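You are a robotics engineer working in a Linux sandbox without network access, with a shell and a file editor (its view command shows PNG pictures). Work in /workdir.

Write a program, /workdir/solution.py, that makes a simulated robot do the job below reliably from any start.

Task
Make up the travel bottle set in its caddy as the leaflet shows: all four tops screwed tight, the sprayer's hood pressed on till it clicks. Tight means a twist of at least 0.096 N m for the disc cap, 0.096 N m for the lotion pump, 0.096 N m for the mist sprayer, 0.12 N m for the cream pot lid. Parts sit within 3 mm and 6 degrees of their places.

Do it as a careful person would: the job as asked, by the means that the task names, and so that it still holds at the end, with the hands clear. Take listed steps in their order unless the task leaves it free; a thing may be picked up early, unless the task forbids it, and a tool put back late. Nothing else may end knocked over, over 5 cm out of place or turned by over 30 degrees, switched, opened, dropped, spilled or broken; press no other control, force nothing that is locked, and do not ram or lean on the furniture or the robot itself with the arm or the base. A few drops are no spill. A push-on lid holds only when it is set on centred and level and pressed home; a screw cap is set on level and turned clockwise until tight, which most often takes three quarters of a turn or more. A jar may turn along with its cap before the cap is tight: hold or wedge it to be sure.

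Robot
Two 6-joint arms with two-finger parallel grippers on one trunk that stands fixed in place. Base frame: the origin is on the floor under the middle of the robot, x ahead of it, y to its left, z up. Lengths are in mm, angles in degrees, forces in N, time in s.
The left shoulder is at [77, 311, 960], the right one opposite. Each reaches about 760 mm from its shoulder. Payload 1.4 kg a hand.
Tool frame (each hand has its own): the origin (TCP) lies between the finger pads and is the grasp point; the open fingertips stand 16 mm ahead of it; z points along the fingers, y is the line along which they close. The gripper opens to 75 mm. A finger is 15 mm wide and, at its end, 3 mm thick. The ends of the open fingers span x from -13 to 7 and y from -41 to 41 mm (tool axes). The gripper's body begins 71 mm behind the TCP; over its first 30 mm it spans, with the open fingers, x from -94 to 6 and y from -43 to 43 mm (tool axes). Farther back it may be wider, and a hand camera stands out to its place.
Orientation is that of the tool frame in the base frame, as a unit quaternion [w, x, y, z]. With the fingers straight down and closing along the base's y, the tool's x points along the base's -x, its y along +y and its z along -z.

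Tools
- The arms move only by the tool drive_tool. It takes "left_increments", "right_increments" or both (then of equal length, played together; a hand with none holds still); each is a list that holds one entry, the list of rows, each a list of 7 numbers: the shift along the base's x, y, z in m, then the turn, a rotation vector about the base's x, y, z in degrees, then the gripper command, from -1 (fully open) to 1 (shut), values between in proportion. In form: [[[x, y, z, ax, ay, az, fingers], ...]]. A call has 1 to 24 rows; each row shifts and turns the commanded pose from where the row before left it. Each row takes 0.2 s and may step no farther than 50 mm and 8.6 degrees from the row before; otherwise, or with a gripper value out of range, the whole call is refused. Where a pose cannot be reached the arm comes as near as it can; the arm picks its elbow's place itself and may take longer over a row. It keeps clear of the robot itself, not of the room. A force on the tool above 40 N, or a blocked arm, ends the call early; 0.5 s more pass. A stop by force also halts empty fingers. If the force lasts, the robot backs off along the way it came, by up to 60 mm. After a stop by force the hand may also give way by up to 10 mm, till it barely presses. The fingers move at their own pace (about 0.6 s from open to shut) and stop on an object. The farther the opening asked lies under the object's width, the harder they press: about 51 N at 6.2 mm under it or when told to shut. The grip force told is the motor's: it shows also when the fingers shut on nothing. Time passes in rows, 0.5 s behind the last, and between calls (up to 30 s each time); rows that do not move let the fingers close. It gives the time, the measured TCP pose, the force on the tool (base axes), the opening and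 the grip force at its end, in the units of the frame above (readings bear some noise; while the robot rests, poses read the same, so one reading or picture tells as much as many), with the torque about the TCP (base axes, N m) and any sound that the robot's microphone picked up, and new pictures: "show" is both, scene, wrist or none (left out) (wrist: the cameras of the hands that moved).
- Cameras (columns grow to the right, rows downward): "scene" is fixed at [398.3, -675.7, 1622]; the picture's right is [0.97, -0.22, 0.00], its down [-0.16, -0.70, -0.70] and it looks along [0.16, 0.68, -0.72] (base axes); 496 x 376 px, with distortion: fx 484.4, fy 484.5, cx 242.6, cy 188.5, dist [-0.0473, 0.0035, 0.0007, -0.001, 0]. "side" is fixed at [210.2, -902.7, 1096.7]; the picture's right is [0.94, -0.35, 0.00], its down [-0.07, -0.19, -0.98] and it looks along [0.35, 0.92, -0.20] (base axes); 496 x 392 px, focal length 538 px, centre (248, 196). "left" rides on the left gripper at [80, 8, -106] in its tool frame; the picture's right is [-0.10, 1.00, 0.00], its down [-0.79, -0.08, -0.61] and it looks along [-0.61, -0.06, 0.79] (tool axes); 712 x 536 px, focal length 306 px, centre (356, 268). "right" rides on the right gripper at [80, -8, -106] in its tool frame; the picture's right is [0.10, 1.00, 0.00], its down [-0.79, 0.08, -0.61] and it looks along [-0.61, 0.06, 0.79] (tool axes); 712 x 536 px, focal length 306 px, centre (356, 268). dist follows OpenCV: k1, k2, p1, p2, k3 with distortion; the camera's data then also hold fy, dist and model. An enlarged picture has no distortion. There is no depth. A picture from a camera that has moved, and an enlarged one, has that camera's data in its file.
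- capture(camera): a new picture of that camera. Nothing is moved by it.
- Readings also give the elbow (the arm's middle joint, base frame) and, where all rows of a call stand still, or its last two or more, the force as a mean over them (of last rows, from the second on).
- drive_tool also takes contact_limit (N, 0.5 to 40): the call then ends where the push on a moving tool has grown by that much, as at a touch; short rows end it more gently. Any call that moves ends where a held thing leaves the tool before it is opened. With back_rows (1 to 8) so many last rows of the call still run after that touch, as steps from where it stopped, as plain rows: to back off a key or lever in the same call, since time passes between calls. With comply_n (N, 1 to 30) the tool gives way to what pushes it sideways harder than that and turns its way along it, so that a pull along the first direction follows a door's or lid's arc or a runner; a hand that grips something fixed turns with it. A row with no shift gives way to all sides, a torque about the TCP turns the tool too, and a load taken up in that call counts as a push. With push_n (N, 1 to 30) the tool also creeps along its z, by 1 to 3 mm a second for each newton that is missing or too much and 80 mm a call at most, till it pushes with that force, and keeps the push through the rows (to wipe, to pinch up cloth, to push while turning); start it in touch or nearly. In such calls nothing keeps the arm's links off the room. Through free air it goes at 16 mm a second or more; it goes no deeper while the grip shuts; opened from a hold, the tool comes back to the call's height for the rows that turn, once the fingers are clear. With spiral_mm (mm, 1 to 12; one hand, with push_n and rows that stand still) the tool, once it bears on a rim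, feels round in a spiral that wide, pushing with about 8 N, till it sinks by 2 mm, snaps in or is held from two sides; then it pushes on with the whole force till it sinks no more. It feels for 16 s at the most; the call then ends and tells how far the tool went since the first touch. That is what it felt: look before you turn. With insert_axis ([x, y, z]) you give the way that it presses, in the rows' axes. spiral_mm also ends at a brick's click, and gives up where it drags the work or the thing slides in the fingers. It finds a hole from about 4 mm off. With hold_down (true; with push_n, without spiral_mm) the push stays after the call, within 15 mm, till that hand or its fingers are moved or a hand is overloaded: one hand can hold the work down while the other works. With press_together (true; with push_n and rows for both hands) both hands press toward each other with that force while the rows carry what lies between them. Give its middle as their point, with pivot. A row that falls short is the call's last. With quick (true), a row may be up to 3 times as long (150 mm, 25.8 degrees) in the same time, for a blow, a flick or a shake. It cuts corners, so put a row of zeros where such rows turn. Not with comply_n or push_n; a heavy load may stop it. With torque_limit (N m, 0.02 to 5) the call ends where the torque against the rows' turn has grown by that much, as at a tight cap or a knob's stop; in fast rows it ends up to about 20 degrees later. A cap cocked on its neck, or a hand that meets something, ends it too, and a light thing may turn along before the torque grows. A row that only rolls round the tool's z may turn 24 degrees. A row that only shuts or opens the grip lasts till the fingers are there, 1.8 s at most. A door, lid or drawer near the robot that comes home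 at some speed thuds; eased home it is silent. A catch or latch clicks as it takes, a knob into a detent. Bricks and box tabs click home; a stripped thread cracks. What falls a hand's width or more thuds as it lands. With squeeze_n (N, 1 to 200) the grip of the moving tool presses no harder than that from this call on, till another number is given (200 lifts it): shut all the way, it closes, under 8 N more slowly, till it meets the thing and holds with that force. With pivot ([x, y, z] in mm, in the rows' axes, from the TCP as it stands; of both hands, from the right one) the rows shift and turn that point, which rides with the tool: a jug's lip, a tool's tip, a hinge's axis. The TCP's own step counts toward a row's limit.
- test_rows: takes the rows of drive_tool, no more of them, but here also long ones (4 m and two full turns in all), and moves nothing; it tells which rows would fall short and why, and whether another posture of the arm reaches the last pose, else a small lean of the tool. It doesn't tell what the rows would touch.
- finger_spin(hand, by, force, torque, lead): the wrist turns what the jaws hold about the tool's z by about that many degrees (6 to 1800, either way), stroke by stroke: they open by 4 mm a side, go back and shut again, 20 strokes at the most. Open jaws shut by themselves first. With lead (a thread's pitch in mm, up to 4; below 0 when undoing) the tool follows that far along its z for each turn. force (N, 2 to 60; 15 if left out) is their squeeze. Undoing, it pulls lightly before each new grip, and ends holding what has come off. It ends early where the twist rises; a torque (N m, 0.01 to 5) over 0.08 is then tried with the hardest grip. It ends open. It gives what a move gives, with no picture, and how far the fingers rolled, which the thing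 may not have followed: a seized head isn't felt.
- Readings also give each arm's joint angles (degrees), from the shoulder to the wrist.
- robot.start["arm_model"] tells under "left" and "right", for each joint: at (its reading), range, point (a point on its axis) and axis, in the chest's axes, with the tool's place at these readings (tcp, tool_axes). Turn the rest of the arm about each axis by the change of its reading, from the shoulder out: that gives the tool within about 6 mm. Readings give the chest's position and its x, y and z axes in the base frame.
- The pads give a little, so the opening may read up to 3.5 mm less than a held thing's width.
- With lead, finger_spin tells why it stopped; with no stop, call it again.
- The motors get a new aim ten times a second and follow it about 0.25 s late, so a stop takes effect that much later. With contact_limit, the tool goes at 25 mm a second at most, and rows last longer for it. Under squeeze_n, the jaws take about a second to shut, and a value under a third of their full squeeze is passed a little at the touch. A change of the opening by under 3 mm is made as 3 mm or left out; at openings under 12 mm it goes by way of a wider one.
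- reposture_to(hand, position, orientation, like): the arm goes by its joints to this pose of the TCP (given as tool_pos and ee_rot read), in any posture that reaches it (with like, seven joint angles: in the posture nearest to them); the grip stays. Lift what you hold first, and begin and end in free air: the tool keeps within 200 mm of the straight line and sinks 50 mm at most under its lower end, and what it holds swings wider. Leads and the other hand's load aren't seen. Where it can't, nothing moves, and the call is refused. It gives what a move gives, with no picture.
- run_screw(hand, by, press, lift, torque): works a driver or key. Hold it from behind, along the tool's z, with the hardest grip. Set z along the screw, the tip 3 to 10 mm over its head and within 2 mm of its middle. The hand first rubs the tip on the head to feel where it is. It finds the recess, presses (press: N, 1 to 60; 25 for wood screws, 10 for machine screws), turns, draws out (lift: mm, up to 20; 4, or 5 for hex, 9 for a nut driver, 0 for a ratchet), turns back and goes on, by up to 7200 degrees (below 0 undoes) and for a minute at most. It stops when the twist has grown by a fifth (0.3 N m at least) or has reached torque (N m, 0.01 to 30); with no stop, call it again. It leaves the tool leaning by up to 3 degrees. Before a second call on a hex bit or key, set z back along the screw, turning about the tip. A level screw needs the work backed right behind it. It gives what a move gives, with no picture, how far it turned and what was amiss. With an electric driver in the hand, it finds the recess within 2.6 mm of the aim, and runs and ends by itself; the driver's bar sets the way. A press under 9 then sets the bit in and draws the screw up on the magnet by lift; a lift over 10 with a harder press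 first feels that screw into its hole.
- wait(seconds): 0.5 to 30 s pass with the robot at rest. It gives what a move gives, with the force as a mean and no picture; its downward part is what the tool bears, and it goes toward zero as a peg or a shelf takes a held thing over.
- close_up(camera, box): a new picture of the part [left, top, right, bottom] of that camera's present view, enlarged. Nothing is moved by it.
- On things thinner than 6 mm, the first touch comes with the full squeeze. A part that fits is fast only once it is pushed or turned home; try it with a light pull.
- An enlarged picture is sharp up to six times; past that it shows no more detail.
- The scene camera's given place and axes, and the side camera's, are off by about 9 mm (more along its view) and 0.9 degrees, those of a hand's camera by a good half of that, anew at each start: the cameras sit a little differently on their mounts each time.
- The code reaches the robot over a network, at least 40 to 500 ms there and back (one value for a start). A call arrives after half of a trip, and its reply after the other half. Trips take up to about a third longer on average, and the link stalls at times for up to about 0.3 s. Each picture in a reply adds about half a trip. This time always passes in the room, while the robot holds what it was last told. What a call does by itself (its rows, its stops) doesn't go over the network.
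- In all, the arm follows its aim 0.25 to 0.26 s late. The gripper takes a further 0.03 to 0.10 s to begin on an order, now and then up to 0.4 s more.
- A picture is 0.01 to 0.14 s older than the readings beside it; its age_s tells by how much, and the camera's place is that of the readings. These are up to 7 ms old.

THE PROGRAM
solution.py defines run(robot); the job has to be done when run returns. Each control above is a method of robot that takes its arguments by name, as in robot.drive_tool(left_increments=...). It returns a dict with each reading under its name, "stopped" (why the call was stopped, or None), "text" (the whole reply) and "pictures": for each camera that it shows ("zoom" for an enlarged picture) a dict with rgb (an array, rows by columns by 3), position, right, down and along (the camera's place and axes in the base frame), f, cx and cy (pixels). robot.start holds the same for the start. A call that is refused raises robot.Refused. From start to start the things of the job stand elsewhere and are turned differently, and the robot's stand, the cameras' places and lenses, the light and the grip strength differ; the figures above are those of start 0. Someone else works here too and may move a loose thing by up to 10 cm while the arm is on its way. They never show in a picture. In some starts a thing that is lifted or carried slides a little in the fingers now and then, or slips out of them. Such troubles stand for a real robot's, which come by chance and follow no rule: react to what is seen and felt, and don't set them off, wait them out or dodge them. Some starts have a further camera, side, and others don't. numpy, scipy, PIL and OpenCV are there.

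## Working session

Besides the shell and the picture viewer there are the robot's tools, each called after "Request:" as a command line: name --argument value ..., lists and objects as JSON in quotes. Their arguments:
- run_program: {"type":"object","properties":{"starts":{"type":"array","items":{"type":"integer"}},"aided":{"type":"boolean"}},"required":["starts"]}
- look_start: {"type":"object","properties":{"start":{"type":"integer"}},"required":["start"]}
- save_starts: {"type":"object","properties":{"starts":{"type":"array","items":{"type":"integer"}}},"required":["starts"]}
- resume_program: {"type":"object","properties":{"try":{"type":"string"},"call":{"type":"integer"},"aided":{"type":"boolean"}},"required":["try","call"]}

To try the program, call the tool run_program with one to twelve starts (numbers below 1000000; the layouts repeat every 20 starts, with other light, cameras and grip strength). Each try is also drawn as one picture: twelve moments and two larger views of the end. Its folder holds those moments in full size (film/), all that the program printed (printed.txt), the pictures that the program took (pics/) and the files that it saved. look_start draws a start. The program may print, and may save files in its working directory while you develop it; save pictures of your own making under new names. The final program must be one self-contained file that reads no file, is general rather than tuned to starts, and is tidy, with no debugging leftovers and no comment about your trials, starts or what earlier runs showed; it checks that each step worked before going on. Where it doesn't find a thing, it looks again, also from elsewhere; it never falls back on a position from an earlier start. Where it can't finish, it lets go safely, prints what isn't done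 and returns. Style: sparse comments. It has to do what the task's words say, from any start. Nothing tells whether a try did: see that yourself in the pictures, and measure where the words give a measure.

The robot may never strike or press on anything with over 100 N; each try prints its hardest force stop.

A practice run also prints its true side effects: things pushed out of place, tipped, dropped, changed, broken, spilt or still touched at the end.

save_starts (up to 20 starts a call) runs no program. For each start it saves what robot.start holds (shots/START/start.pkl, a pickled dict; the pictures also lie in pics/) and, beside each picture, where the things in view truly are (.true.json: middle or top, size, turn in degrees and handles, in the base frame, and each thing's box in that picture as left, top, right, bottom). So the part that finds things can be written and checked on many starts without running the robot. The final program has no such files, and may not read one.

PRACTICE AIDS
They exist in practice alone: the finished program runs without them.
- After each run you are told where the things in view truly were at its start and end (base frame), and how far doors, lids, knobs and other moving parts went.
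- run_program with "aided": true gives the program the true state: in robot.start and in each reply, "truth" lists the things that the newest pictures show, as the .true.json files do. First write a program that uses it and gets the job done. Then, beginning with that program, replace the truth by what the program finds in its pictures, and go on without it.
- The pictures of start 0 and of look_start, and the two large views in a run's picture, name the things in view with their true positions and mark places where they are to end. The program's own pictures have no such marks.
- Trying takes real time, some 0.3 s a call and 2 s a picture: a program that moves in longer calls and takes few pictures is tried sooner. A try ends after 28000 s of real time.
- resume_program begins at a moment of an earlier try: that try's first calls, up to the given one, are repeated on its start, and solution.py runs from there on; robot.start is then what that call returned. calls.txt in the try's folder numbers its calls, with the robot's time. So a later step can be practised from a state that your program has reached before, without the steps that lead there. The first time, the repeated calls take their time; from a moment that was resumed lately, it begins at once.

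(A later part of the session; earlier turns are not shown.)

```bash
cd /workdir && cat src/f_motion.py
```

```text
# ---------------------------------------------------------------- moving among the things

PAD_CORNER = np.array([6.7, 0.0, 16.0])
# Where a hand looks at the board from: x, y, z, heading and tilt.
LOOKOUTS = (((-165, 130, 230, -20, 12), (-60, 150, 200, -20, 18), (-130, 60, 190, 5, 30)),
            ((-190, 20, 220, 0, 20), (-110, 240, 200, -45, 25), (-20, 70, 200, -15, 40)))


def grip_pose(place, heading, tilt, height, past):
    """The tool's pose with the pads' lowest corner so high over a place, and so far past it."""
    R = hand_turn(heading, tilt)
    return pose(place + height * UP + past * rot(UP * heading)[:, 0] - R @ PAD_CORNER, R)


def ahead(T):
    """The level direction in which a hand points."""
    return rot(UP * heading_of(T))[:, 0]


def inward(arm, T):
    """The level direction from a pose to the arm's shoulder."""
    return unit((arm.shoulder - T[:3, 3]) * (1, 1, 0))


def drawn_back(arm, T, distances):
    """The pose, then the pose drawn back along the hand and toward the shoulder by each distance."""
    return [T] + [shifted(T, far * way) for far in distances for way in (-ahead(T), inward(arm, T))]


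class Mover(Scene):

    def extent(self, arm, T, opening=None, load=True):
        """Points all over the hand, and over what it holds, at a pose."""
        P = arm.points(opening)
        if arm.held and load:
            tube = grid((0,), (0,), range(-int(TUBE) * (arm.held.name in TUBED), 1, 6))
            P = np.vstack([P, apply(arm.held.local, np.vstack([arm.held.shape.spots, arm.held.shape.corners, tube]))])
        return apply(T, P)

    def clearance(self, arm, T, opening=None, load=True):
        """The least gap between the hand, with what it holds, and anything else."""
        P = self.extent(arm, T, opening, load)
        least = min(40.0, P[:, 2].min() - self.board.place[2] + BOARD[2])
        for thing in self.things:
            if thing.known and arm not in thing.line():
                Q = apply(inv(thing.T), P)
                Q = Q[((Q > thing.shape.corners.min(0) - least) & (Q < thing.shape.corners.max(0) + least)).all(1)]
                if len(Q):
                    least = min([least] + [solid.distance(Q).min() for solid in thing.shape.solids])
        return least

    def ease(self, arm, poses, opening):
        """How comfortably the hand, without its load, takes these poses; below 0 it cannot."""
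        ease = 10.0
        for T in poses:
            ease = min(ease, arm.room(T) - 3)
            if ease >= 0:
                ease = min(ease, 3 * (self.clearance(arm, T, opening, load=False) - 2))
            if ease < 0:
                break
        return ease

    def access(self, arm, T, opening):
        """How comfortably the open hand gets to a pose and away, and the pose that it comes from."""
        ease, back = self.ease(arm, [T], opening), -ahead(T)
        shifts = -55 * T[:3, 2], 45 * UP + 20 * back, 55 * back + 15 * UP, 55 * UP, 50 * UP + 15 * inward(arm, T)
        best = (-99, shifted(T, shifts[0]))
        for k, shift in enumerate(shifts):
            if ease - k / 2 > best[0]:
                way = self.ease(arm, between(T, shifted(T, shift), 12), opening)
                best = max(best, (min(ease, way) - k / 2, shifted(T, shift)), key=first)
        return best

    def raised(self, arm, T, height):
        """The pose moved up, and back as far as the reach asks, till hand and load are so high over the board."""
        lift = max(0.0, self.board.place[2] + height - self.extent(arm, T)[:, 2].min())
        return max(drawn_back(arm, shifted(T, lift * UP), range(20, 161, 20)), key=lambda P: min(arm.room(P), 3))

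    def route(self, arm, goal, straight):
        """A short clear way to the goal: straight if that is allowed, or up, across and down."""
        stops, top = [arm.T, goal], max(arm.T[2, 3], goal[2, 3])
        ends = [(T[:3, 3], self.clearance(arm, T) - 1.5, arm.room(T) - 1) for T in stops]
        ways = [(0, (0, 1))] * straight
        for lift in (0, 15, 30, 50, 75, 100, 130):
            k = len(stops)
            for T in stops[:2]:
                stops += drawn_back(arm, shifted(T, (top + lift - T[2, 3]) * UP), (40, 90, 150))
            ways += [(1 + lift + 12 * (i + j), (0, k + i, k + 7 + j, 1)) for i in range(7) for j in range(7)]

        @cache
        def leg(i, j, margin):
            """The steps from stop to stop, or None. Near its ends a way may be as cramped as they are."""
            path = between(stops[i], stops[j]) if norm(gap(stops[i], stops[j])) > 1 else []
            for T in path[::-3] + path:
                needs = np.min([(margin, 0)] + [np.add(least, 0.15 * norm(T[:3, 3] - end)) for end, *least in ends], 0)
                if self.clearance(arm, T) < needs[0] or arm.room(T) < needs[1]:
                    return None
            return path
        for margin, (_, way) in product((14, 7, 2), sorted(ways)):
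            legs = list(zip(way, way[1:]))
            if all(leg(i, j, margin) is not None for i, j in legs[::2] + legs[1::2]):
                return [T for i, j in legs for T in leg(i, j, margin)]
        raise Trouble(f'no clear way for the {arm.name} arm')

    def travel(self, arm, goal, straight=True):
        path = self.route(arm, goal, straight)
        if path:
            arm.glide(path)

    def park(self, arm):
        goal = pose(arm.shoulder + (310, 70 * arm.sign, 20), hand_turn(0, 60))
        if norm(gap(goal, arm.T)) > 40:
            self.travel(arm, goal, straight=False)

    def make_way(self, arm):
        self.park(self.right if arm is self.left else self.left)

    def calibrate(self):
        """Finds each camera's seat on its hand, and the board."""
        stands = ((330, 60, 30, 70), (270, 130, 60, 85), (330, 0, 70, 50))

        def go(arm, x, y, z, tilt):
            arm.glide(between(arm.T, pose(arm.shoulder + (x, y * arm.sign, z), hand_turn(0, tilt)), 30, 6))
        for arm in self.arms:
            if not any(go(arm, *stand) or self.find_mount(arm) for stand in stands):
                raise Trouble(f"the {arm.name} hand's fingers were not seen")
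        for stand in stands[1:] + stands[:1]:
            if self.find_board():
                return
            for arm in self.arms:
                go(arm, *stand)
        raise Trouble('the board was not found')

    def overview(self, lookouts):
        """Views of the whole board, by both hands."""
        views = []
        for arm in sorted(self.arms, key=lambda arm: abs(arm.T[1, 3])):
            self.make_way(arm)
            for x, y, z, heading, tilt in lookouts:
                place = apply(self.board.T, (x, y * arm.sign, z))
                self.travel(arm, self.raised(arm, pose(place, hand_turn(heading * arm.sign, tilt)), 150), False)
                views.append(self.look(arm).freeze())
        return views

    def review(self, views):
        """Forgets the things that the views do not show where they are taken to be."""
        totals = {thing: np.zeros(4) for thing in views[0].things[1:]}
        for view in views:
            view.fit(view.eye.T, totals)
            for thing, total in totals.items():
                shown, share = view.share(thing)
                total += shown, shown * share, thing.support, thing.support * thing.match
        say('   review', *['%s %.2f/%.1f %.2f/%d' % (t.name, v[1] / (v[0] + .01), v[0], v[3] / (v[2] + 1), v[2]) for t, v in totals.items()])
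        for thing, (shown, gain, support, hits) in totals.items():
            colour, edges = (gain + 0.1) / (shown + 0.5), (hits + 30) / (support + 50)
            if thing.known and (edges < 0.35 if thing.rest is not None else edges + colour / 2 < 0.6):
                thing.lose()

    def survey(self):
        """Finds all things that are not where they were last seen."""
        views = []
        for lookouts in LOOKOUTS:
            views += self.overview(lookouts)
            self.review(views)
            for thing in self.things[1:]:
                if thing.local is None and (thing.name not in TUBED or self.block.known):
                    if self.search(views, thing) and thing.name == 'pump':
                        self.find_nozzle(views)
            self.review(views)
            missing = [thing.name for thing in self.things if not thing.known]
            if not missing:
                return
        raise Trouble('not found: ' + ', '.join(missing))
```

```bash
cd /workdir && cat src/g_handle.py
```

```text
# ---------------------------------------------------------------- taking, carrying and setting down

class Grip(NamedTuple):
    height: float  # of the pads' corner, over the thing's origin
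    past: float  # how far that corner reaches past the thing's axis
    width: float
    opening: float
    squeeze: float


GRIPS = {'green': Grip(42, 8, 34, 58, 30), 'orange': Grip(42, 8, 34, 58, 30), 'blue': Grip(42, 8, 34, 58, 30),
         'pot': Grip(27, 8, 42, 62, 30), 'disc': Grip(4, 2, 25.5, 46, 20), 'lid': Grip(4, 2, 42, 58, 20),
         'pump': Grip(4, 0, 26, 58, 20), 'sprayer': Grip(4, 2, 26, 46, 20), 'hood': Grip(9, 2, 26, 46, 8)}
TILTS = (50, 56, 44, 62, 38, 70, 30, 76, 20)
HEADINGS = np.arange(-112, 113, 4)
FLEX = 0.55  # mm by which the readings sink for each N that the hand bears


def downward(force):
    return np.array([0, 0, -force, 0, 0, 0.0])


class Spot(NamedTuple):
    """A place on a base. A thing has to come straight down to it by its depth, at a multiple of its step in yaw.

    With a drop, the thing is let go that high over the place, and may lean as it is let go.
    """
    base: Thing
    offset: np.ndarray
    depth: float
    step: float = 4
    drop: float = 0
    lean: float = 0

    def pose(self, yaw, height=0.0):
        return self.base.T @ upright(self.offset + height * UP, yaw)


class Handler(Mover):

    def watch(self, arm, *things, least=0.45):
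        """Looks, and makes sure that the things are where they are taken to be."""
        view = self.look(arm, *things)
        for thing in things:
            if thing.support > 60 and thing.match < least and view.share(thing)[1] < 0.35:
                say('      share', thing.name, '%.2f %.2f match %.2f' % (*view.share(thing), thing.match))
                raise Trouble(f'the {thing.name} is not where it was')
        return view

    def hold_pose(self, thing, heading, tilt):
        grip = GRIPS[thing.name]
        if thing.period == 90:
            heading += wrap(yaw_of(thing.T) - heading, 90)
        return grip_pose(thing.place, heading, tilt, grip.height, grip.past)

    @staticmethod
    def nozzle_gap(thing, T):
        """By how much the fingers miss the pump's nozzle as they close; 4 mm are plenty."""
        if thing.name != 'pump':
            return 4
        fingers = np.vstack([solid.skin(2)[0] for solid in hand_solids(26)[:4:2]])
        return min(4, thing.shape.solids[-1].distance(apply(inv(thing.T) @ T, fingers)).min())

    def pick(self, arm, thing, tilt, spot):
        """The best heading from which to take the thing to the spot at this tilt: (ease, heading)."""
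        headings = wrap(yaw_of(thing.T), 90) + np.array([-90, 0, 90]) if thing.period == 90 else HEADINGS[::2]
        best, opening = (-1.0, 0), GRIPS[thing.name].opening
        stops = [thing.T, shifted(thing.T, (thing.depth + 12) * UP)]
        if spot.step == 360:
            headings, stops = HEADINGS, stops + [spot.pose(0), spot.pose(0, spot.depth + 12)]
        poses = [self.hold_pose(thing, heading, tilt) for heading in headings]
        eases = [self.ease(arm, [stop @ inv(thing.T) @ T for stop in stops], opening) for T in poses]
        for ease, heading, T in sorted(zip(eases, headings, poses), key=lambda r: abs(r[1]) / 100 - r[0]):
            if ease > best[0] + 1 and self.nozzle_gap(thing, T) > 3:
                best = max(best, (min(ease, self.access(arm, T, opening)[0]), heading), key=first)
        return best

    def landing(self, arm, thing, local, spot):
        """The best yaw for the thing, held like this, at the spot: (ease, yaw). Tops get room to turn clockwise."""
        opening, best, was = GRIPS[thing.name].opening, (-1.0, 0), (thing.local, thing.parent)
        thing.parent = None
        for yaw in np.arange(0, 360, spot.step):
            thing.local = spot.pose(yaw, spot.drop)
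            T = thing.local @ inv(local)
            if abs(heading_of(T)) < 115:
                ease = self.ease(arm, [T, shifted(T, (max(spot.depth - spot.drop, 0) + 12) * UP)], opening)
                bonus = 0.01 * heading_of(T) if spot.base in self.things[3:] else -0.01 * abs(heading_of(T))
                if ease >= 0 and min(ease, 8) + bonus > best[0]:
                    ease = min(ease, self.access(arm, T, opening)[0])
                    if ease >= 0:
                        best = max(best, (max(0, min(ease, 8) + bonus), yaw), key=first)
        thing.local, thing.parent = was
        return best

    def plan(self, thing, spot):
        """The arm, heading and tilt with which the thing can be taken to the spot, or None."""
        best = (-9, None)
        for tilt, arm in product(TILTS, self.arms):
            cost = abs(tilt - TILTS[0]) / 8
            ease, heading = self.pick(arm, thing, tilt, spot) if 8 - cost > best[0] else (-1, 0)
            if ease >= 0:
                ease = min(ease, self.landing(arm, thing, inv(self.hold_pose(thing, heading, tilt)) @ thing.T, spot)[0])
            if ease >= 0:
                best = max(best, (min(ease, 8) - cost, (arm, heading, tilt)), key=first)
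        return best[1]

    def free_spots(self, thing):
        """Spots on the front of the board with nothing near, the most open first."""
        others = np.vstack([apply(inv(self.board.T) @ t.T, t.shape.spots) for t in self.things[1:]
                            if t.known and thing not in t.line()])
        places = grid(range(-110, 1, 25), range(-200, 201, 25), (0,))
        room = np.array([np.linalg.norm(others[:, :2] - place[:2], axis=1).min() for place in places])
        merit = np.minimum(room, 75) - 0.1 * np.linalg.norm(places - (-70, 25, 0), axis=1)
        return [Spot(self.board, places[k], 0, 15) for k in np.argsort(-merit) if room[k] > 45][:14]

    def relay(self, thing, spot):
        """A free spot from which the thing can be taken to the spot, and the plan for getting it there."""
        for stop in self.free_spots(thing) if thing.name not in TUBED else ():
            was = thing.local, thing.parent
            thing.local, thing.parent = stop.pose(0), None
            onward = self.plan(thing, spot)
            thing.local, thing.parent = was
            plan = onward and self.plan(thing, stop)
            if plan:
                return stop, plan
        raise Trouble(f'no way to bring the {thing.name} to its place')

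    def approach(self, arm, thing, heading, tilt):
        """Brings the open fingers round the thing, looking at it on the way."""
        opening = GRIPS[thing.name].opening

        def stand():
            ease, T = self.access(arm, self.hold_pose(thing, heading, tilt), opening)
            if ease < -3:
                raise Trouble(f'no room to grip the {thing.name}')
            return T
        self.make_way(arm)
        arm.fingers(opening)
        above = self.raised(arm, stand(), thing.shape.corners[:, 2].max() + 10)
        self.travel(arm, above, straight=False)
        self.watch(arm, *thing.line()[::-1], least=0.45 if thing.parent else 0.6)
        if norm(gap(stand(), arm.T)) > 12:
            self.travel(arm, stand())
            self.watch(arm, thing)
        arm.glide(between(arm.T, self.hold_pose(thing, heading, tilt), 10, 3))
        self.watch(arm, thing)
        arm.settle(self.hold_pose(thing, heading, tilt))

    def close_on(self, arm, thing, squeeze):
        """Shuts the fingers on the thing, anew if the hand has strayed meanwhile."""
        goal, grip = arm.T, GRIPS[thing.name]
        for last in (False, False, True):
            arm.fingers(0, squeeze)
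            if not self.grips(arm, thing):
                raise Trouble(f'the fingers did not close on the {thing.name}')
            say('      closed', thing.name, arm.opening, gap(arm.T, goal))
            if last or norm(gap(arm.T, goal)[:3]) < 4:
                return
            self.open(arm, thing)
            arm.settle(goal)

    @staticmethod
    def grips(arm, thing):
        return -4 < arm.opening - GRIPS[thing.name].width < 0.7

    @staticmethod
    def open(arm, thing):
        arm.relax()
        arm.fingers(GRIPS[thing.name].opening)
        arm.held = None

    def take(self, thing, arm, heading, tilt):
        """Grips the thing and lifts it free. The pads centre it and square it up."""
        self.approach(arm, thing, heading, tilt)
        self.close_on(arm, thing, GRIPS[thing.name].squeeze)
        if thing.parent is self.block:
            self.holes[thing] = Spot(self.block, thing.local[:3, 3], TUBE)
        local = inv(arm.T) @ thing.T
        axis = unit(local[:3, 2] * (1, 0, 1))
        level = np.c_[np.cross((0, 1, 0), axis), (0, 1, 0), axis]
        yaw = yaw_of(level.T @ local[:3, :3])
        yaw -= wrap(yaw, 90) * (thing.period == 90)
        thing.seat(arm, pose(local[:3, 3] * (1, 0, 1), level @ rot(UP * yaw)), GRIPPED)
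        arm.held = thing
        arm.glide(between(arm.T, shifted(arm.T, (thing.depth + 12) * UP), 8))

    def check_hold(self, arm, *things, least=2.5):
        """Looks at the things and at what the hand holds. Gives whether that has slid in the fingers."""
        thing = arm.held
        if not self.grips(arm, thing):
            raise Trouble(f'the {thing.name} has slipped out of the fingers')
        view, middle = self.watch(arm, *things), pose(thing.shape.middle)
        held, best = view.state(), (thing.match + 0.1, None)
        if thing.match > 0.8 and norm(gap(thing.local @ middle, thing.rest @ middle)) < 2:
            return False
        if thing.match > 0.8:
            best = (thing.match - 0.03, None)
        thing.slack = SLIPPED
        for turn in (None, 0, 18, -18):
            if best[1] is None or best[0] < 0.85:
                if turn is not None:
                    thing.local = turn_about(np.zeros(3), (0, turn, 0)) @ thing.rest
                    view.snap(thing, 1.3)
                view.fit(arm.T, ())
                say('      hold', thing.name, turn, 'match %.2f -> %.2f' % (held[1][self.things.index(thing)][1], thing.match), gap(thing.local @ middle, thing.rest @ middle))
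                if thing.match > max(best[0], 0.68) and thing.support > 40:
                    best = (thing.match, thing.local)
                view.restore(held)
        thing.slack = GRIPPED
        if best[1] is None or norm(gap(best[1] @ middle, thing.rest @ middle)) < least:
            return False
        say('SLID', thing.name, gap(best[1] @ middle, thing.rest @ middle))
        thing.seat(arm, best[1], GRIPPED)
        return True

    def sink(self, arm, goal, force, lowest=-9):
        """Lowers the hand through goal(height) till it bears the force, and eases off. Gives the height reached."""
        def height():
            return arm.T[2, 3] - goal(0)[2, 3]
        aim, push = height(), 0
        while push < force and height() > lowest:
            before = height()
            if push or before - aim > 4:
                aim, push = before, max(push + 1.5, 2)
            else:
                aim -= 4
            if arm.follow([goal(aim)], [downward(push)]):
                raise Trouble(f'the {arm.name} arm was stopped on its way down')
            say('      sink %.1f aim %.1f' % (height(), aim), gap(arm.T, goal(height())), push)
            if push and before - height() > 2.5:
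                aim, push = height(), 0
        reached = height() + FLEX * push
        arm.relax()
        return reached

    def deliver(self, arm, spot):
        """Lowers the held thing onto the spot. Gives False where it cannot get there as it is held."""
        thing = arm.held
        bases = [t for t in spot.base.line()[::-1] if t is not self.board]
        aims = [0, 0, 2, -2, 3.5, -3.5]  # a camera is least sure along its view, so later tries differ along it

        def hold():
            return thing.local @ pose(R=rot(spot.lean * thing.local[1, :3]))

        def goal(height):
            T = spot.pose(yaw, height) @ inv(hold())
            return shifted(T, aims[0] * ahead(T))

        def stays_at(height):
            if norm(gap(goal(height), arm.T)) > 15:
                self.travel(arm, goal(height))
            else:
                arm.settle(goal(height), tries=2)
            return not self.check_hold(arm, *bases)

        def lower():
            """Gives the height at which the thing has stuck, or about 0."""
            if thing.name in TUBED:
                arm.follow(between(arm.T, goal(spot.depth - 18), 4))
                if arm.T[2, 3] > goal(spot.depth - 9)[2, 3]:
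                    return spot.depth
                arm.glide(between(arm.T, goal(max(spot.drop, 22)), 6))
                if not spot.drop and self.check_hold(arm, *bases, least=5):
                    return 22
                arm.settle(goal(max(spot.drop, 18)))
            if not spot.drop:
                return self.sink(arm, goal, 4)
            arm.settle(goal(spot.drop))
            return 0
        for _ in range(10):
            ease, yaw = self.landing(arm, thing, hold(), spot)
            if ease < 0:
                return False
            top = max(spot.depth, spot.drop)
            if stays_at(top + 12) and stays_at(top + 5):
                arm.settle(goal(top + 3))
                height = lower()
                say('   landed', thing.name, '%.1f' % height, aims[0])
                if not self.grips(arm, thing):
                    raise Trouble(f'the {thing.name} has slipped out of the fingers')
                if height < 2.8:
                    return True
                arm.glide(between(arm.T, shifted(arm.T, (spot.depth + 10 - height) * UP), 8))
                aims.append(aims.pop(0))
        raise Trouble(f'the {thing.name} does not go down into its place')

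    def withdraw(self, arm):
        arm.glide(between(arm.T, self.access(arm, arm.T, arm.opening)[1], 10))

    def set_down(self, arm, *stops):
        """Stands the held thing on the board, or in its hole in the block, to be gripped anew."""
        thing = arm.held
        if thing.name in TUBED:
            spots = [self.holes[thing]._replace(step=step) for step in (thing.period, 4) if step]
            ways = [(drop, 0) for drop in (0, 8, 18, 30)]
        else:
            spots = [*stops, *self.free_spots(thing)]
            leans = (0, 7, -7) if thing.shape.middle[2] > 30 else (0, 7, -7, 14, -14, 21, -21)
            ways = [(0, 0)] + [(4 + abs(lean) / 4, lean) for lean in leans]
        spot = next((spot for (drop, lean), spot in product(ways, spots)
                     if self.deliver(arm, spot._replace(drop=drop, lean=lean))), None)
        if spot is None:
            raise Trouble(f'no place to set the {thing.name} down')
        self.open(arm, thing)
        yaw = yaw_of(thing.T)
        if thing.name in TUBED:
            thing.put(upright(spot.pose(0)[:3, 3], yaw), self.block, STANDING, TUBE)
        else:
            thing.put(upright((*thing.place[:2], self.board.place[2]), yaw))
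        self.withdraw(arm)
        self.watch(arm, thing)

    def bring(self, thing, spot):
        """Takes the thing, unless a hand has it, and lowers it onto the spot. Gives the arm, which still holds it."""
        for _ in range(6):
            arm, stop = thing.parent, spot
            if arm not in self.arms:
                plan = self.plan(thing, spot)
                if not plan:
                    stop, plan = self.relay(thing, spot)
                arm = plan[0]
                say('PLAN', thing.name, arm.name, plan[1:], stop.base.name, stop.offset)
                self.take(thing, *plan)
                self.check_hold(arm)
            self.make_way(arm)
            if stop is spot and self.deliver(arm, spot):
                thing.depth = spot.depth
                return arm
            self.set_down(arm, *[stop] * (stop is not spot))
        raise Trouble(f'the {thing.name} could not be brought to its place')

    def retreat(self, arm):
        """Gets the hand, with what it still holds, up and out from among the things."""
        if arm.held and not self.grips(arm, arm.held):
            say('DROPPED', arm.held.name)
            arm.held.lose()
            arm.held = None
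        arm.relax()
        if arm.held:
            lifts = [shifted(arm.T, lift * UP) for lift in range(0, 81, 10)]
            arm.glide(between(arm.T, next((T for T in lifts if self.clearance(arm, T) > 8), lifts[-1]), 8))
        elif self.clearance(arm, arm.T) < 15:
            if arm.grip == 0 and arm.opening > 5:
                arm.fingers(arm.opening + 18)
            self.withdraw(arm)
        self.travel(arm, self.raised(arm, arm.T, 130), straight=False)
```

```bash
cd /workdir && cat src/h_job.py; cat tools/dev.py tools/full.py tools/build.sh tools/lk.py tools/cal.py tools/sm.sh
```

```text
# ---------------------------------------------------------------- the job

class Thread(NamedTuple):
    flask: str
    start: float  # the top's height on the flask when it is set on
    depth: float
    tilt: float  # of the hand that turns it
    tight: float  # N m


THREADS = {'disc': Thread('green', 82.8, 6, 50, 0.096), 'pump': Thread('orange', 82.8, 6 + TUBE, 60, 0.096),
           'sprayer': Thread('blue', 82.8, 6 + TUBE, 50, 0.096), 'lid': Thread('pot', 46.8, 4.5, 50, 0.12)}
PITCH, THREAD_LENGTH = 3.0, 6.0
HOOD_SET, HOOD_HOME = 18.4, 17.4  # heights on the sprayer
STEPS = ('green', 'orange', 'blue', 'pot', 'disc', 'pump', 'sprayer', 'hood', 'lid')


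class Job(Handler):

    def __init__(self, robot):
        super().__init__(robot)
        self.holes = {}

    def seat(self, thing):
        """Puts a bottle or the pot into its pocket."""
        y, _, top = POCKETS[thing.name]
        if thing.parent is not self.caddy:
            spot = Spot(self.caddy, np.array([0, y, CADDY_FLOOR]), top - CADDY_FLOOR, 90)
            arm = self.bring(thing, spot)
            self.open(arm, thing)
            thing.seat(self.caddy, upright(spot.offset), SEATED)
            self.withdraw(arm)
            self.watch(arm, self.caddy, thing)

    def swing(self, top):
        """The arm, the tilt and the run of headings that give the longest stroke on the top."""
        best = (0, None)
        for tilt, arm in product(TILTS[:6], self.arms):
            run = []
            for heading in HEADINGS:
                clear = self.ease(arm, [self.hold_pose(top, heading, tilt)], GRIPS[top.name].opening) > 2
                run = run + [heading] if clear else []
                best = max(best, (4 * len(run) - 2 * abs(tilt - THREADS[top.name].tilt), (arm, tilt, run)), key=first)
        if best[0] < 8:
            raise Trouble(f'no room to turn the {top.name}')
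        return best[1]

    def stroke(self, arm, top, readings):
        """Turns the held top clockwise as far as the hand has room. Gives the angle, and whether it is tight.

        The twist is read against the usual reading of earlier strokes. It climbs steeply at the
        thread's end, and stays level above the least twist where the caddy turns along.
        """
        start, axis, least = arm.T, top.parent.place, THREADS[top.name].tight
        turned, twists, tight = 0, [0, 0], False

        def goal(angle):
            return shifted(turn_about(axis, -angle * UP) @ start, -PITCH * angle / 360 * UP)
        while not tight:
            steps = [1.5] if max(twists[-2:]) > 0.06 else [3] if len(twists) < 4 else [3, 6, 9, 12]
            angles = list(takewhile(lambda angle: self.ease(arm, [goal(angle)], GRIPS[top.name].opening) >= 0,
                                    np.add(turned, steps)))
            if not angles:
                break
            turned, path = angles[-1], [goal(angle) for angle in angles[::-2][::-1]]
            if arm.follow(path, [downward(2)] * len(path)):
                raise Trouble(f'the {arm.name} arm was stopped while turning the {top.name}')
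            twists.append(arm.twist - np.median(readings))
            if twists[-1] < 0.06:
                readings.append(arm.twist)
            lasting = min(twists[-16:]) > 0.06 and np.median(twists[-16:]) > least + 0.02
            tight = lasting or twists[-2] > least + 0.02 and twists[-1] > least + 0.09
        say('   stroke', top.name, turned, np.array(twists[2:]), 'base %.2f' % np.median(readings), arm.opening)
        self.open(arm, top)
        top.seat(top.parent, nudged(top.local, (0, 0, -PITCH * turned / 360, 0, 0, -turned)), THREADED)
        return turned, tight

    @staticmethod
    def circle(arm, top, goal):
        """Swings the open fingers round the top to the goal."""
        angle = heading_of(arm.T) - heading_of(goal)
        arm.glide([turn_about(top.place, a * UP) @ goal for a in np.linspace(angle, 0, 2 + int(abs(angle) / 5))[1:]])

    def gauge(self, arm, top):
        """Looks how the top stands on its thread. Gives its height."""
        view = self.watch(arm, self.caddy, top)
        if top.name == 'pump':
            self.find_nozzle([view], 54)
        top.rest = upright(top.local[2, 3] * UP, yaw_of(top.local))
        say('   height %.1f' % top.local[2, 3], 'yaw %.0f' % yaw_of(top.local), 'caddy', self.caddy.place, '%.1f' % yaw_of(self.caddy.T))
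        return top.local[2, 3]

    def regrip(self, top, arm, tilt, run):
        """Grips the top as early in the swing as a nozzle lets it."""
        def free(heading):
            return self.nozzle_gap(top, self.hold_pose(top, heading, tilt))
        for _ in range(3):
            roomy = [heading for heading in run[:0:-1] if arm.room(self.hold_pose(top, heading, tilt)) > 7]
            heading = max(roomy or run[:0:-1], key=free)
            self.circle(arm, top, self.hold_pose(top, heading, tilt))
            self.gauge(arm, top)
            if free(heading) > 1:
                arm.settle(self.hold_pose(top, heading, tilt))
                return self.close_on(arm, top, 40)
        raise Trouble(f'no grip on the {top.name}')

    def set_on(self, top):
        """Sets a top on its flask and gives it the first stroke."""
        thread = THREADS[top.name]
        flask = self.named[thread.flask]
        spot = Spot(flask, thread.start * UP, thread.depth)
        facing = spot._replace(step=360)  # the thread has whole turns, so a nozzle ends up as it is set on
        if top.name == 'pump' and (top.parent in self.arms or self.plan(top, facing)):
            spot = facing
        arm = self.bring(top, spot)
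        save_state(self, top.name + '_on')
        top.seat(flask, upright(thread.start * UP, yaw_of(inv(flask.T) @ top.T)), THREADED)
        arm.held, start = None, arm.T
        self.stroke(arm, top, [0.04] * 3)
        self.circle(arm, top, start)
        self.withdraw(arm)
        self.watch(arm, *top.line()[::-1])

    def screw(self, top):
        """Screws a top on, till it is tight and has sunk by the thread's length."""
        thread, readings, total, stops = THREADS[top.name], [0.04] * 3, 0, 0
        if top.parent is not self.named[thread.flask]:
            self.set_on(top)
        arm, tilt, run = self.swing(top)
        say('SWING', arm.name, tilt, run[0], run[-1])
        middle = run[len(run) // 2]
        self.approach(arm, top, middle, tilt)
        while stops < 3 and total < 1100:
            self.regrip(top, arm, tilt, run)
            turned, tight = self.stroke(arm, top, readings)
            total, stops = total + max(turned, 20), (stops + 1) * tight
            if tight and self.gauge(arm, top) < thread.start - THREAD_LENGTH + 0.6:
                break
        self.circle(arm, top, self.hold_pose(top, middle, tilt))
        self.withdraw(arm)
        self.watch(arm, *top.line()[::-1])
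        say('TIGHT', top.name, stops, total, 'height %.1f' % top.local[2, 3], 'caddy', self.caddy.place, yaw_of(self.caddy.T))
        if not stops or top.local[2, 3] > thread.start - 1.5:
            raise Trouble(f'the {top.name} does not screw down')

    def cover(self, hood):
        """Sets the hood on the sprayer and presses it home."""
        sprayer = self.named['sprayer']
        if hood.parent is not sprayer:
            arm = self.bring(hood, Spot(sprayer, HOOD_SET * UP, 36.2 - HOOD_SET))
            self.open(arm, hood)
            hood.seat(sprayer, upright(HOOD_SET * UP), PERCHED)
            self.withdraw(arm)
            self.watch(arm, self.caddy, hood)
            save_state(self, 'hood_on')
        self.press(hood)

    def press(self, hood):
        """Presses on the middle of the hood with the shut fingertips, harder each time, till it clicks."""
        def goal(height, heading, tilt):
            return grip_pose(hood.place, heading, tilt, hood.shape.corners[:, 2].max() + height, 0)

        def merit(arm, heading, tilt):
            ease = self.ease(arm, [goal(height, heading, tilt) for height in (4, 20)], 0)
            bearing = np.degrees(np.arctan2(*(hood.place - arm.shoulder)[1::-1]))
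            return min(ease, 4) - tilt / 3 - abs(heading - bearing) / 5 - 100 * (ease < 1)
        arm, *stance = best = max(product(self.arms, HEADINGS, range(30, 71, 4)), key=lambda choice: merit(*choice))
        if merit(*best) < -99:
            raise Trouble('the hood is out of reach')
        say('PRESS', arm.name, stance)
        self.make_way(arm)
        arm.fingers(0, 20)
        push = np.r_[0.08 * ahead(goal(0, *stance)) - UP, 0, 0, 0]
        for force in (17, 20, 23, 26):
            self.travel(arm, goal(14, *stance))
            self.watch(arm, self.caddy, hood)
            say('   hood', hood.local[:3, 3], lean_of(hood.T))
            arm.settle(goal(4, *stance))
            touch = goal(self.sink(arm, lambda height: goal(height, *stance), 3) - 0.5, *stance)
            forces = [*np.linspace(0, force, 10)[1:], *[force] * 4, *np.linspace(force, 0, 6)[1:]]
            arm.follow([touch] * len(forces), [f * push for f in forces])
            clicked = 'snap' in arm.heard or 'click' in arm.heard
            say('   press', force, gap(arm.T, touch), arm.heard)
            arm.glide(between(arm.T, goal(14, *stance), 8))
            if clicked:
                hood.seat(hood.parent, upright(HOOD_HOME * UP), PERCHED)
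                self.withdraw(arm)
                self.watch(arm, self.caddy, hood)
                say('HOOD', hood.local[:3, 3], lean_of(hood.T))
                return
        raise Trouble('the hood does not click')

    def undone(self):
        return [name for name in STEPS if not self.named[name].done]

    def work(self):
        """Does the steps in their order. It looks everything over at the start, after a trouble and at the end."""
        self.calibrate()
        troubles = []
        for _ in range(20):
            try:
                for arm in self.arms:
                    self.retreat(arm)
                self.survey()
                if not self.undone():
                    return
                for name in self.undone():
                    step = self.seat if name in POCKETS else self.screw if name in THREADS else self.cover
                    step(self.named[name])
                    self.named[name].done = True
                    save_state(self, name)
            except Trouble as trouble:
                say('TROUBLE', self.undone()[:1], trouble)
                troubles.append(self.undone())
                if troubles.count(self.undone()) > 5:
                    raise

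    def stand_down(self):
        """Sets down whatever a hand holds, and takes the hands away."""
        for arm in self.arms if self.board.known else ():
            try:
                self.retreat(arm)
                if arm.held:
                    self.set_down(arm)
                self.park(arm)
            except Trouble as trouble:
                print(f'The {arm.name} hand is not clear: {trouble}.')


def run(robot):
    job = Job(robot)
    try:
        job.work()
    except (Trouble, robot.Refused) as trouble:
        print(f'Stopped: {trouble}.')
    job.stand_down()
    print('Not done: ' + ', '.join(job.undone()) + '.' if job.undone() else 'The set is made up.')


# ================================================================ dev hooks
import pickle, time, os, traceback, sys
np.set_printoptions(precision=2, suppress=True, linewidth=220)
exec(open('/workdir/tools/draw.py').read())
LOG = open('log.txt', 'w')
def say(*a): print(*a, file=LOG, flush=True)
_print = print
def print(*a, **k):
    _print(*a, **k)
    if 'file' not in k: _print('PRINT', *a, file=LOG, flush=True)
Job.done=property(lambda S:{t.name for t in S.things if t.done},lambda S,v:[setattr(t,'done',t.name in v) for t in S.things])
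class Spy:
    def __init__(s, robot):
        s.r, s.start, s.Refused, s.n, s.t = robot, robot.start, robot.Refused, 0, 0; s.truth = None
        s.f = open('calls.pkl', 'wb'); s.keep('start', {}, robot.start)
    def keep(s, name, k, r):
        r = dict(r); r['pictures'] = {c: {a: b for a, b in p.items() if a != 'rgb'} for c, p in (r.get('pictures') or {}).items()}
        pickle.dump((name, k, r), s.f); s.f.flush()
    def __getattr__(s, name):
        def call(**k):
            r = getattr(s.r, name)(**k); s.n += 1; s.keep(name, k, r); s.t = r.get('time', s.t); s.truth = r.get('truth')
            extra = {a: b for a, b in r.items() if a not in s.start and a not in ('truth','stops so far','taken') and 'mean force' not in a and 'joints allow' not in a and b}
            if r.get('stopped') or (extra and name not in('capture','close_up')): say('  #%d' % s.n, name, 'stopped:', r.get('stopped'), extra)
            return r
        return call
TRUE=dict(green='green refill bottle',orange='orange refill bottle',blue='blue refill bottle',pot='pink cream pot',disc='disc cap',pump='lotion pump',sprayer='mist sprayer',hood='sprayer hood',lid='cream pot lid',caddy='bottle caddy')
_look = Scene.look
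def look(self, eye, *things, **k):
    pickle.dump(dict(snapshot(self),arm=eye.name,named=[t.name for t in things]),LOOKS); LOOKS.flush()
    T0, before = eye.T, {t: t.T for t in self.things if t.known}; t0 = time.time()
    v = _look(self, eye, *things, **k); n = self.robot.n
    say('#%d t=%.0f look %s innov' % (n, self.robot.t, eye.name), gap(eye.T, T0), 'all %.2f' % v.match(), ' '.join('%s:%.2f/%d%s' % (t.name, t.match, t.support, gap(t.T, before[t]).round(1) if t in things or t.parent is eye else '') for t in v.things if t.support and (t in things or t.match < .6 or t.parent is eye or t is self.board)), '%.1fs' % (time.time() - t0))
    tr=getattr(self.robot,'truth',None) or []; tr=tr['things'] if isinstance(tr,dict) else tr
    for t in v.things:
        for d in tr:
            if d['name']==TRUE.get(t.name) and (t in things or t.parent is eye):
                B=pose((575,25,748))@inv(self.board.T)@t.T; mid=t.shape.middle*(t.name not in('pump','sprayer'))+(t.name in('pump','sprayer'))*np.array([0,0,-12.])
                say('      %s est-true'%t.name,(apply(B,mid)-d['centre']).round(1),'lean %.1f/%s'%(lean_of(B),d.get('tilt')),'yaw %.0f/%s'%(yaw_of(B),d.get('yaw')),d.get('foot_top_z'))
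    os.makedirs('ov', exist_ok=True)
    cv2.imwrite('ov/%03d.jpg' % n, overlay(v)[:, :, ::-1], [1, 85])
    return v
Scene.look = look
LOOKS=open('looks.pkl','wb')
def snapshot(S):
    return dict(n=S.robot.n, things={t.name: (t.local, t.parent and t.parent.name, t.slack, t.rest, t.depth) for t in S.things},
        arms={a.name: {k: (v if k != 'held' else v and v.name) for k, v in vars(a).items() if k not in ('robot', 'reply')} for a in S.arms},
        done=S.done, holes={t.name: h.offset for t, h in S.holes.items()})
def save_state(S, tag):
    pickle.dump(snapshot(S), open('state_%s.pkl' % tag, 'wb'))
    say('STATE', tag, 'call', S.robot.n)
def load_state(S, path):
    d = pickle.load(open(path, 'rb')); nodes = {**S.named, 'left': S.left, 'right': S.right, None: None}
    for k, (l, p, sl, r, dp) in d['things'].items(): t = S.named[k]; t.local, t.parent, t.slack, t.rest, t.depth = l, nodes[p], sl, r, dp
    for a in S.arms: vars(a).update(d['arms'][a.name]); a.held = nodes[a.held]
    S.done = d['done']; S.holes = {S.named[k]: Spot(S.block, o, TUBE) for k, o in d['holes'].items()}
def guarded(f):
    def run(robot):
        try: f(Spy(robot))
        except Exception: say(traceback.format_exc()); print(traceback.format_exc()[-200:])
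    return run
def resume(robot,cls,run,tag,base=None):
    g={}; src=open('/workdir/tools/rep.py').read(); exec('import glob,pickle,os,cv2\n'+src[src.index('def calls'):],g)
    S=cls(g['Replay']('/workdir/runs/'+(base or run))); load_state(S,'/workdir/runs/%s/state_%s.pkl'%(run,tag)); S.robot=robot
    for a in S.arms: a.robot=robot
    robot.n=pickle.load(open('/workdir/runs/%s/state_%s.pkl'%(run,tag),'rb'))['n']
    return S
run = guarded(run)
#!/bin/bash
# usage: build.sh [extra files...]  -> solution.py
cd /workdir; cat src/[a-h]_*.py "$@" > solution.py; python -c "import ast;ast.parse(open('solution.py').read())"
"""iterate over the dumped looks of a run with the current src"""
from rep import *
import rep
rep.say=lambda *a:None; rep.save_state=lambda *a:None
TRUE=dict(green='green refill bottle',orange='orange refill bottle',blue='blue refill bottle',pot='pink cream pot',disc='disc cap',pump='lotion pump',sprayer='mist sprayer',hood='sprayer hood',lid='cream pot lid',caddy='bottle caddy')
def looks(run,want=lambda d:True):
    R=Replay('/workdir/runs/'+run); S=Job(R); nodes={**S.named,'left':S.left,'right':S.right,None:None}
    for d in calls(R.run+'/looks.pkl'):
        if d['n']+1>=len(R.C) or R.C[d['n']+1][0]!='capture' or not want(d): continue
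        def reset(d=d):
            e=pickle.loads(pickle.dumps(d))
            for k,(l,p,sl,r,dp) in e['things'].items(): t=S.named[k]; t.local,t.parent,t.slack,t.rest,t.depth=l,nodes[p],sl,r,dp
            for a in S.arms: vars(a).update(e['arms'][a.name]); a.held=nodes[a.held]
            S.done=e['done']; S.holes={S.named[k]:Spot(S.block,o,TUBE) for k,o in e['holes'].items()}; R.n=e['n']
        reset()
        tr=R.C[d['n']+1][2].get('truth') or []; tr=tr['things'] if isinstance(tr,dict) else tr
        truth={k:t for k,v in TRUE.items() for t in tr if t['name']==v}
        yield S,nodes[d['arm']],[S.named[k] for k in d['named']],truth,d,reset
def world(S,t): return pose((575,25,748))@inv(S.board.T)@t.T
"""replays the first six looks; error against a fit with the true layout"""
import sys; sys.path.insert(0,'/workdir/tools')
from lk import *
LAY=dict(green=(500,235),orange=(500,160),blue=(500,85),pot=(500,5),disc=(490,-75),lid=(480,-160),hood=(555,-185),caddy=(655,110),block=(660,-147.5))
def truth(S):
    for k,p in LAY.items(): S.named[k].put(S.board.T@upright((p[0]-575,p[1]-25,0)),None,FIXED)
    for k,y in (('pump',-110),('sprayer',-185)): S.named[k].put(S.board.T@upright((85,y-25,BLOCK_HEIGHT)),S.block,FIXED)
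def six(run):
    R=Replay('/workdir/runs/'+run); D=[]
    for d in calls(R.run+'/looks.pkl'):
        D.append(d)
        if len(D)==6: break
    S=next(looks(run))[0]
    return S,[(d['arm'],d['arms'][d['arm']]['reading'],d['arms'][d['arm']]['play'],R.get(d['n']+1)['pictures'][d['arm']]) for d in D]
def shoot(S,shot):
    name,reading,play,pic=shot; arm=getattr(S,name); d=gap(reading,arm.reading)
    arm.loosen(np.exp(-(norm(d[:3])+3*norm(d[3:]))/120)); arm.reading,arm.play=reading,play; arm.T,arm.slope=arm.model(reading,play)
    arm.picture=lambda pause=0:Picture(pic)
    return arm,S.look(arm)
def ref(run):
    f='/tmp/ref_%s.pkl'%run
    if not os.path.exists(f):
        S,shots=six(run); truth(S); out=[]
        for s in shots: arm,v=shoot(S,s); out.append((arm.T,v.match()))
        pickle.dump(out,open(f,'wb'))
    return pickle.load(open(f,'rb'))
if __name__=='__main__':
    for run in sys.argv[1:]:
        run=os.path.basename(run); r=ref(run); S,shots=six(run); s=run[-11:]
        for shot,(T,m) in zip(shots,r):
            arm,v=shoot(S,shot); d=gap(arm.T,T); sd=np.sqrt(np.diag(arm.covariance())[:3].sum())
            s+=' | %s %4.1f(%.1f) %.2f/%.2f'%(arm.name[0],norm(d[:3]),sd,v.match(),m)
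        print(s,flush=True)
#!/bin/bash
# summary of a run: sm.sh NNN [extra regex]
for d in /workdir/runs/$1_start*; do echo "== $d $(tail -1 $d/calls.txt 2>/dev/null)"; grep -E "PRINT|TROUBLE|DROPPED|TIGHT|HOOD|stopped: [a-z]|Trouble:|Error|SLID${2:+|$2}" $d/log.txt | sed 's/np.float64//g; s/np.int64//g' | cut -c1-${W:-190}; done
```

```bash
cd /workdir && cat tools/rep.py tools/sub.py tools/draw.py tools/slid.py | head -150; ls /tmp/ref_* | wc -l; time python tools/cal.py runs/023_start* 2>&1 | tail -12
```

```text
"""offline helpers: from rep import *"""
import glob,pickle,os,sys,time
for _f in sorted(glob.glob('/workdir/src/[a-h]_*.py')): exec(compile(open(_f).read(),_f,'exec'))
exec(open('/workdir/tools/draw.py').read())
np.set_printoptions(precision=2, suppress=True, linewidth=220)
Job.done=property(lambda S:{t.name for t in S.things if t.done},lambda S,v:[setattr(t,'done',t.name in v) for t in S.things])
def calls(p):
    f=open(p,'rb')
    while 1:
        try: yield pickle.load(f)
        except EOFError: return
class Replay:
    Refused=RuntimeError
    def __init__(s,run):
        s.run=run; s.C=list(calls(run+'/calls.pkl')); s.n=0; s.t=0; s.files={}; seen={}
        for i,(name,k,r) in enumerate(s.C):
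            for c in r['pictures']:
                fs=sorted(glob.glob('%s/pics/*_%s*.png'%(run,c)),key=lambda f:int(os.path.basename(f).split('_')[0])); s.files[i,c]=fs[seen.get(c,0)] if seen.get(c,0)<len(fs) else None; seen[c]=seen.get(c,0)+1
        s.start=s.get(0)
    def get(s,i):
        r=dict(s.C[i][2]); r['pictures']={c:dict(p,rgb=cv2.imread(s.files[i,c])[:,:,::-1].copy()) for c,p in r['pictures'].items()}; return r
    def __getattr__(s,name):
        def call(**k):
            s.n+=1; assert s.C[s.n][0]==name,(s.n,name,s.C[s.n][0]); return s.get(s.n)
        return call
def sub(p,a,b):
    import glob
    p=glob.glob('/workdir/src/%s_*.py'%p)[0]
    s=open(p).read(); assert s.count(a)==1,(p,s.count(a),a); open(p,'w').write(s.replace(a,b))
def span(p,a,b,new):
    import glob
    p=glob.glob('/workdir/src/%s_*.py'%p)[0]
    s=open(p).read(); i=s.index(a); j=s.index(b,i); open(p,'w').write(s[:i]+new+s[j:])
def overlay(view,sc=1):
    p=view.picture; im=cv2.resize(p.rgb,None,fx=sc,fy=sc,interpolation=cv2.INTER_CUBIC); im=(255*(im/255.)**.8).astype('u1')
    P,_,_,o=view.edges(view.things)
    for q,i in zip(p.project(view.eye.camera,P)[0]*sc-.5,o):
        if abs(q).max()<3000: cv2.circle(im,(int(q[0]*16),int(q[1]*16)),10,(255,0,0) if view.things[i].match<.6 else (255,255,0),-1,cv2.LINE_AA,4)
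    return im[::-1,::-1] if view.eye.name in('left','right') else im
import sys; sys.path.insert(0,'/workdir/tools')
from lk import *
import re
for run in sorted(sum([glob.glob('/workdir/runs/%s_start*'%k) for k in sys.argv[1:]],[])):
    L=open(run+'/log.txt').read().split('\n'); D=list(calls(run+'/looks.pkl')); k=-1; tr={}
    for i,l in enumerate(L):
        if re.match(r'#\d+ t=\d+ look',l): k+=1
        m=re.match(r'SLID (\w+) \[([^\]]*)\]',l)
        if m:
            d=np.array(m[2].split(),float); T=D[k]['arms'][D[k]['arm']]['T']; w=T[:3,:3]@d[:3]
            pre=[x for x in L[i-9:i] if x.strip().startswith(m[1]+' est-true')][-1:]; post=[x for x in L[i:i+14] if x.strip().startswith(m[1]+' est-true')][:1]
            f=lambda x:'' if not x else 'fwd %5.1f z %5.1f lean %s'%(np.array(re.search(r'\[([^\]]*)\]',x[0])[1].split(),float)@ahead(T),float(re.search(r'\[([^\]]*)\]',x[0])[1].split()[2]),re.search(r'lean (\S+)',x[0])[1])
            print(run[-11:],D[k]['n'],'%-8s fwd %5.1f up %5.1f rot %5.1f | err before'%(m[1],w@ahead(T),w[2],d[4]),f(pre),'| after',f(post))
12
023_start0 | r  4.7(1.4) 0.79/0.81 | r  1.8(1.1) 0.86/0.83 | r  1.5(1.5) 0.73/0.83 | l  0.5(1.8) 0.87/0.87 | l  0.7(1.1) 0.86/0.88 | l  0.6(1.5) 0.69/0.86
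023_start14 | l  1.0(1.8) 0.95/0.86 | l  0.2(1.1) 0.85/0.88 | l  0.5(1.6) 0.70/0.87 | r  1.1(1.2) 0.95/0.88 | r  0.6(0.9) 0.88/0.91 | r  0.8(1.4) 0.71/0.93
023_start15 | r  2.0(1.4) 0.95/0.87 | r  1.5(1.0) 0.84/0.89 | r  1.0(1.5) 0.73/0.90 | l  1.1(1.6) 0.88/0.81 | l  0.8(1.1) 0.84/0.84 | l  1.4(1.7) 0.70/0.83
023_start16 | l  1.5(1.5) 0.93/0.92 | l  0.9(1.0) 0.88/0.92 | l  1.4(1.5) 0.76/0.93 | r  0.9(1.5) 0.92/0.78 | r  0.8(1.2) 0.79/0.81 | r  0.3(1.6) 0.71/0.82
023_start17 | l  1.5(1.7) 0.91/0.84 | l  0.3(1.0) 0.85/0.84 | l  1.4(1.5) 0.66/0.81 | r  5.0(1.3) 0.93/0.87 | r  2.6(1.0) 0.88/0.89 | r  2.8(1.5) 0.73/0.91
023_start18 | r 13.9(1.5) 0.85/0.85 | r 13.1(1.2) 0.67/0.85 | r 12.4(1.6) 0.61/0.90 | l  1.3(1.4) 0.92/0.89 | l  0.6(1.0) 0.89/0.90 | l  1.6(1.4) 0.73/0.89
023_start19 | r  3.1(1.5) 0.87/0.86 | r  1.4(1.2) 0.80/0.89 | r  1.4(1.5) 0.72/0.89 | l  0.5(1.6) 0.88/0.89 | l  0.4(1.0) 0.86/0.91 | l  0.8(1.5) 0.74/0.88
023_start2 | l  0.6(1.6) 0.93/0.91 | l  0.4(1.0) 0.88/0.91 | l  0.8(1.5) 0.76/0.93 | r  0.9(1.5) 0.94/0.86 | r  1.9(1.1) 0.82/0.87 | r  0.9(1.5) 0.74/0.88
023_start3 | l  1.7(1.6) 0.90/0.83 | l  0.5(1.0) 0.84/0.86 | l  0.1(1.6) 0.72/0.84 | r  2.4(1.3) 0.90/0.87 | r  2.0(1.1) 0.82/0.90 | r  1.6(1.5) 0.70/0.90
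023_start6 | l  0.9(1.6) 0.89/0.91 | l  0.5(1.0) 0.90/0.90 | l  1.2(1.6) 0.73/0.88 | r  3.9(1.4) 0.95/0.84 | r  5.4(1.0) 0.89/0.83 | r  3.2(1.5) 0.73/0.86
real	2m12.283s
user	2m11.453s
sys	0m5.723s
```

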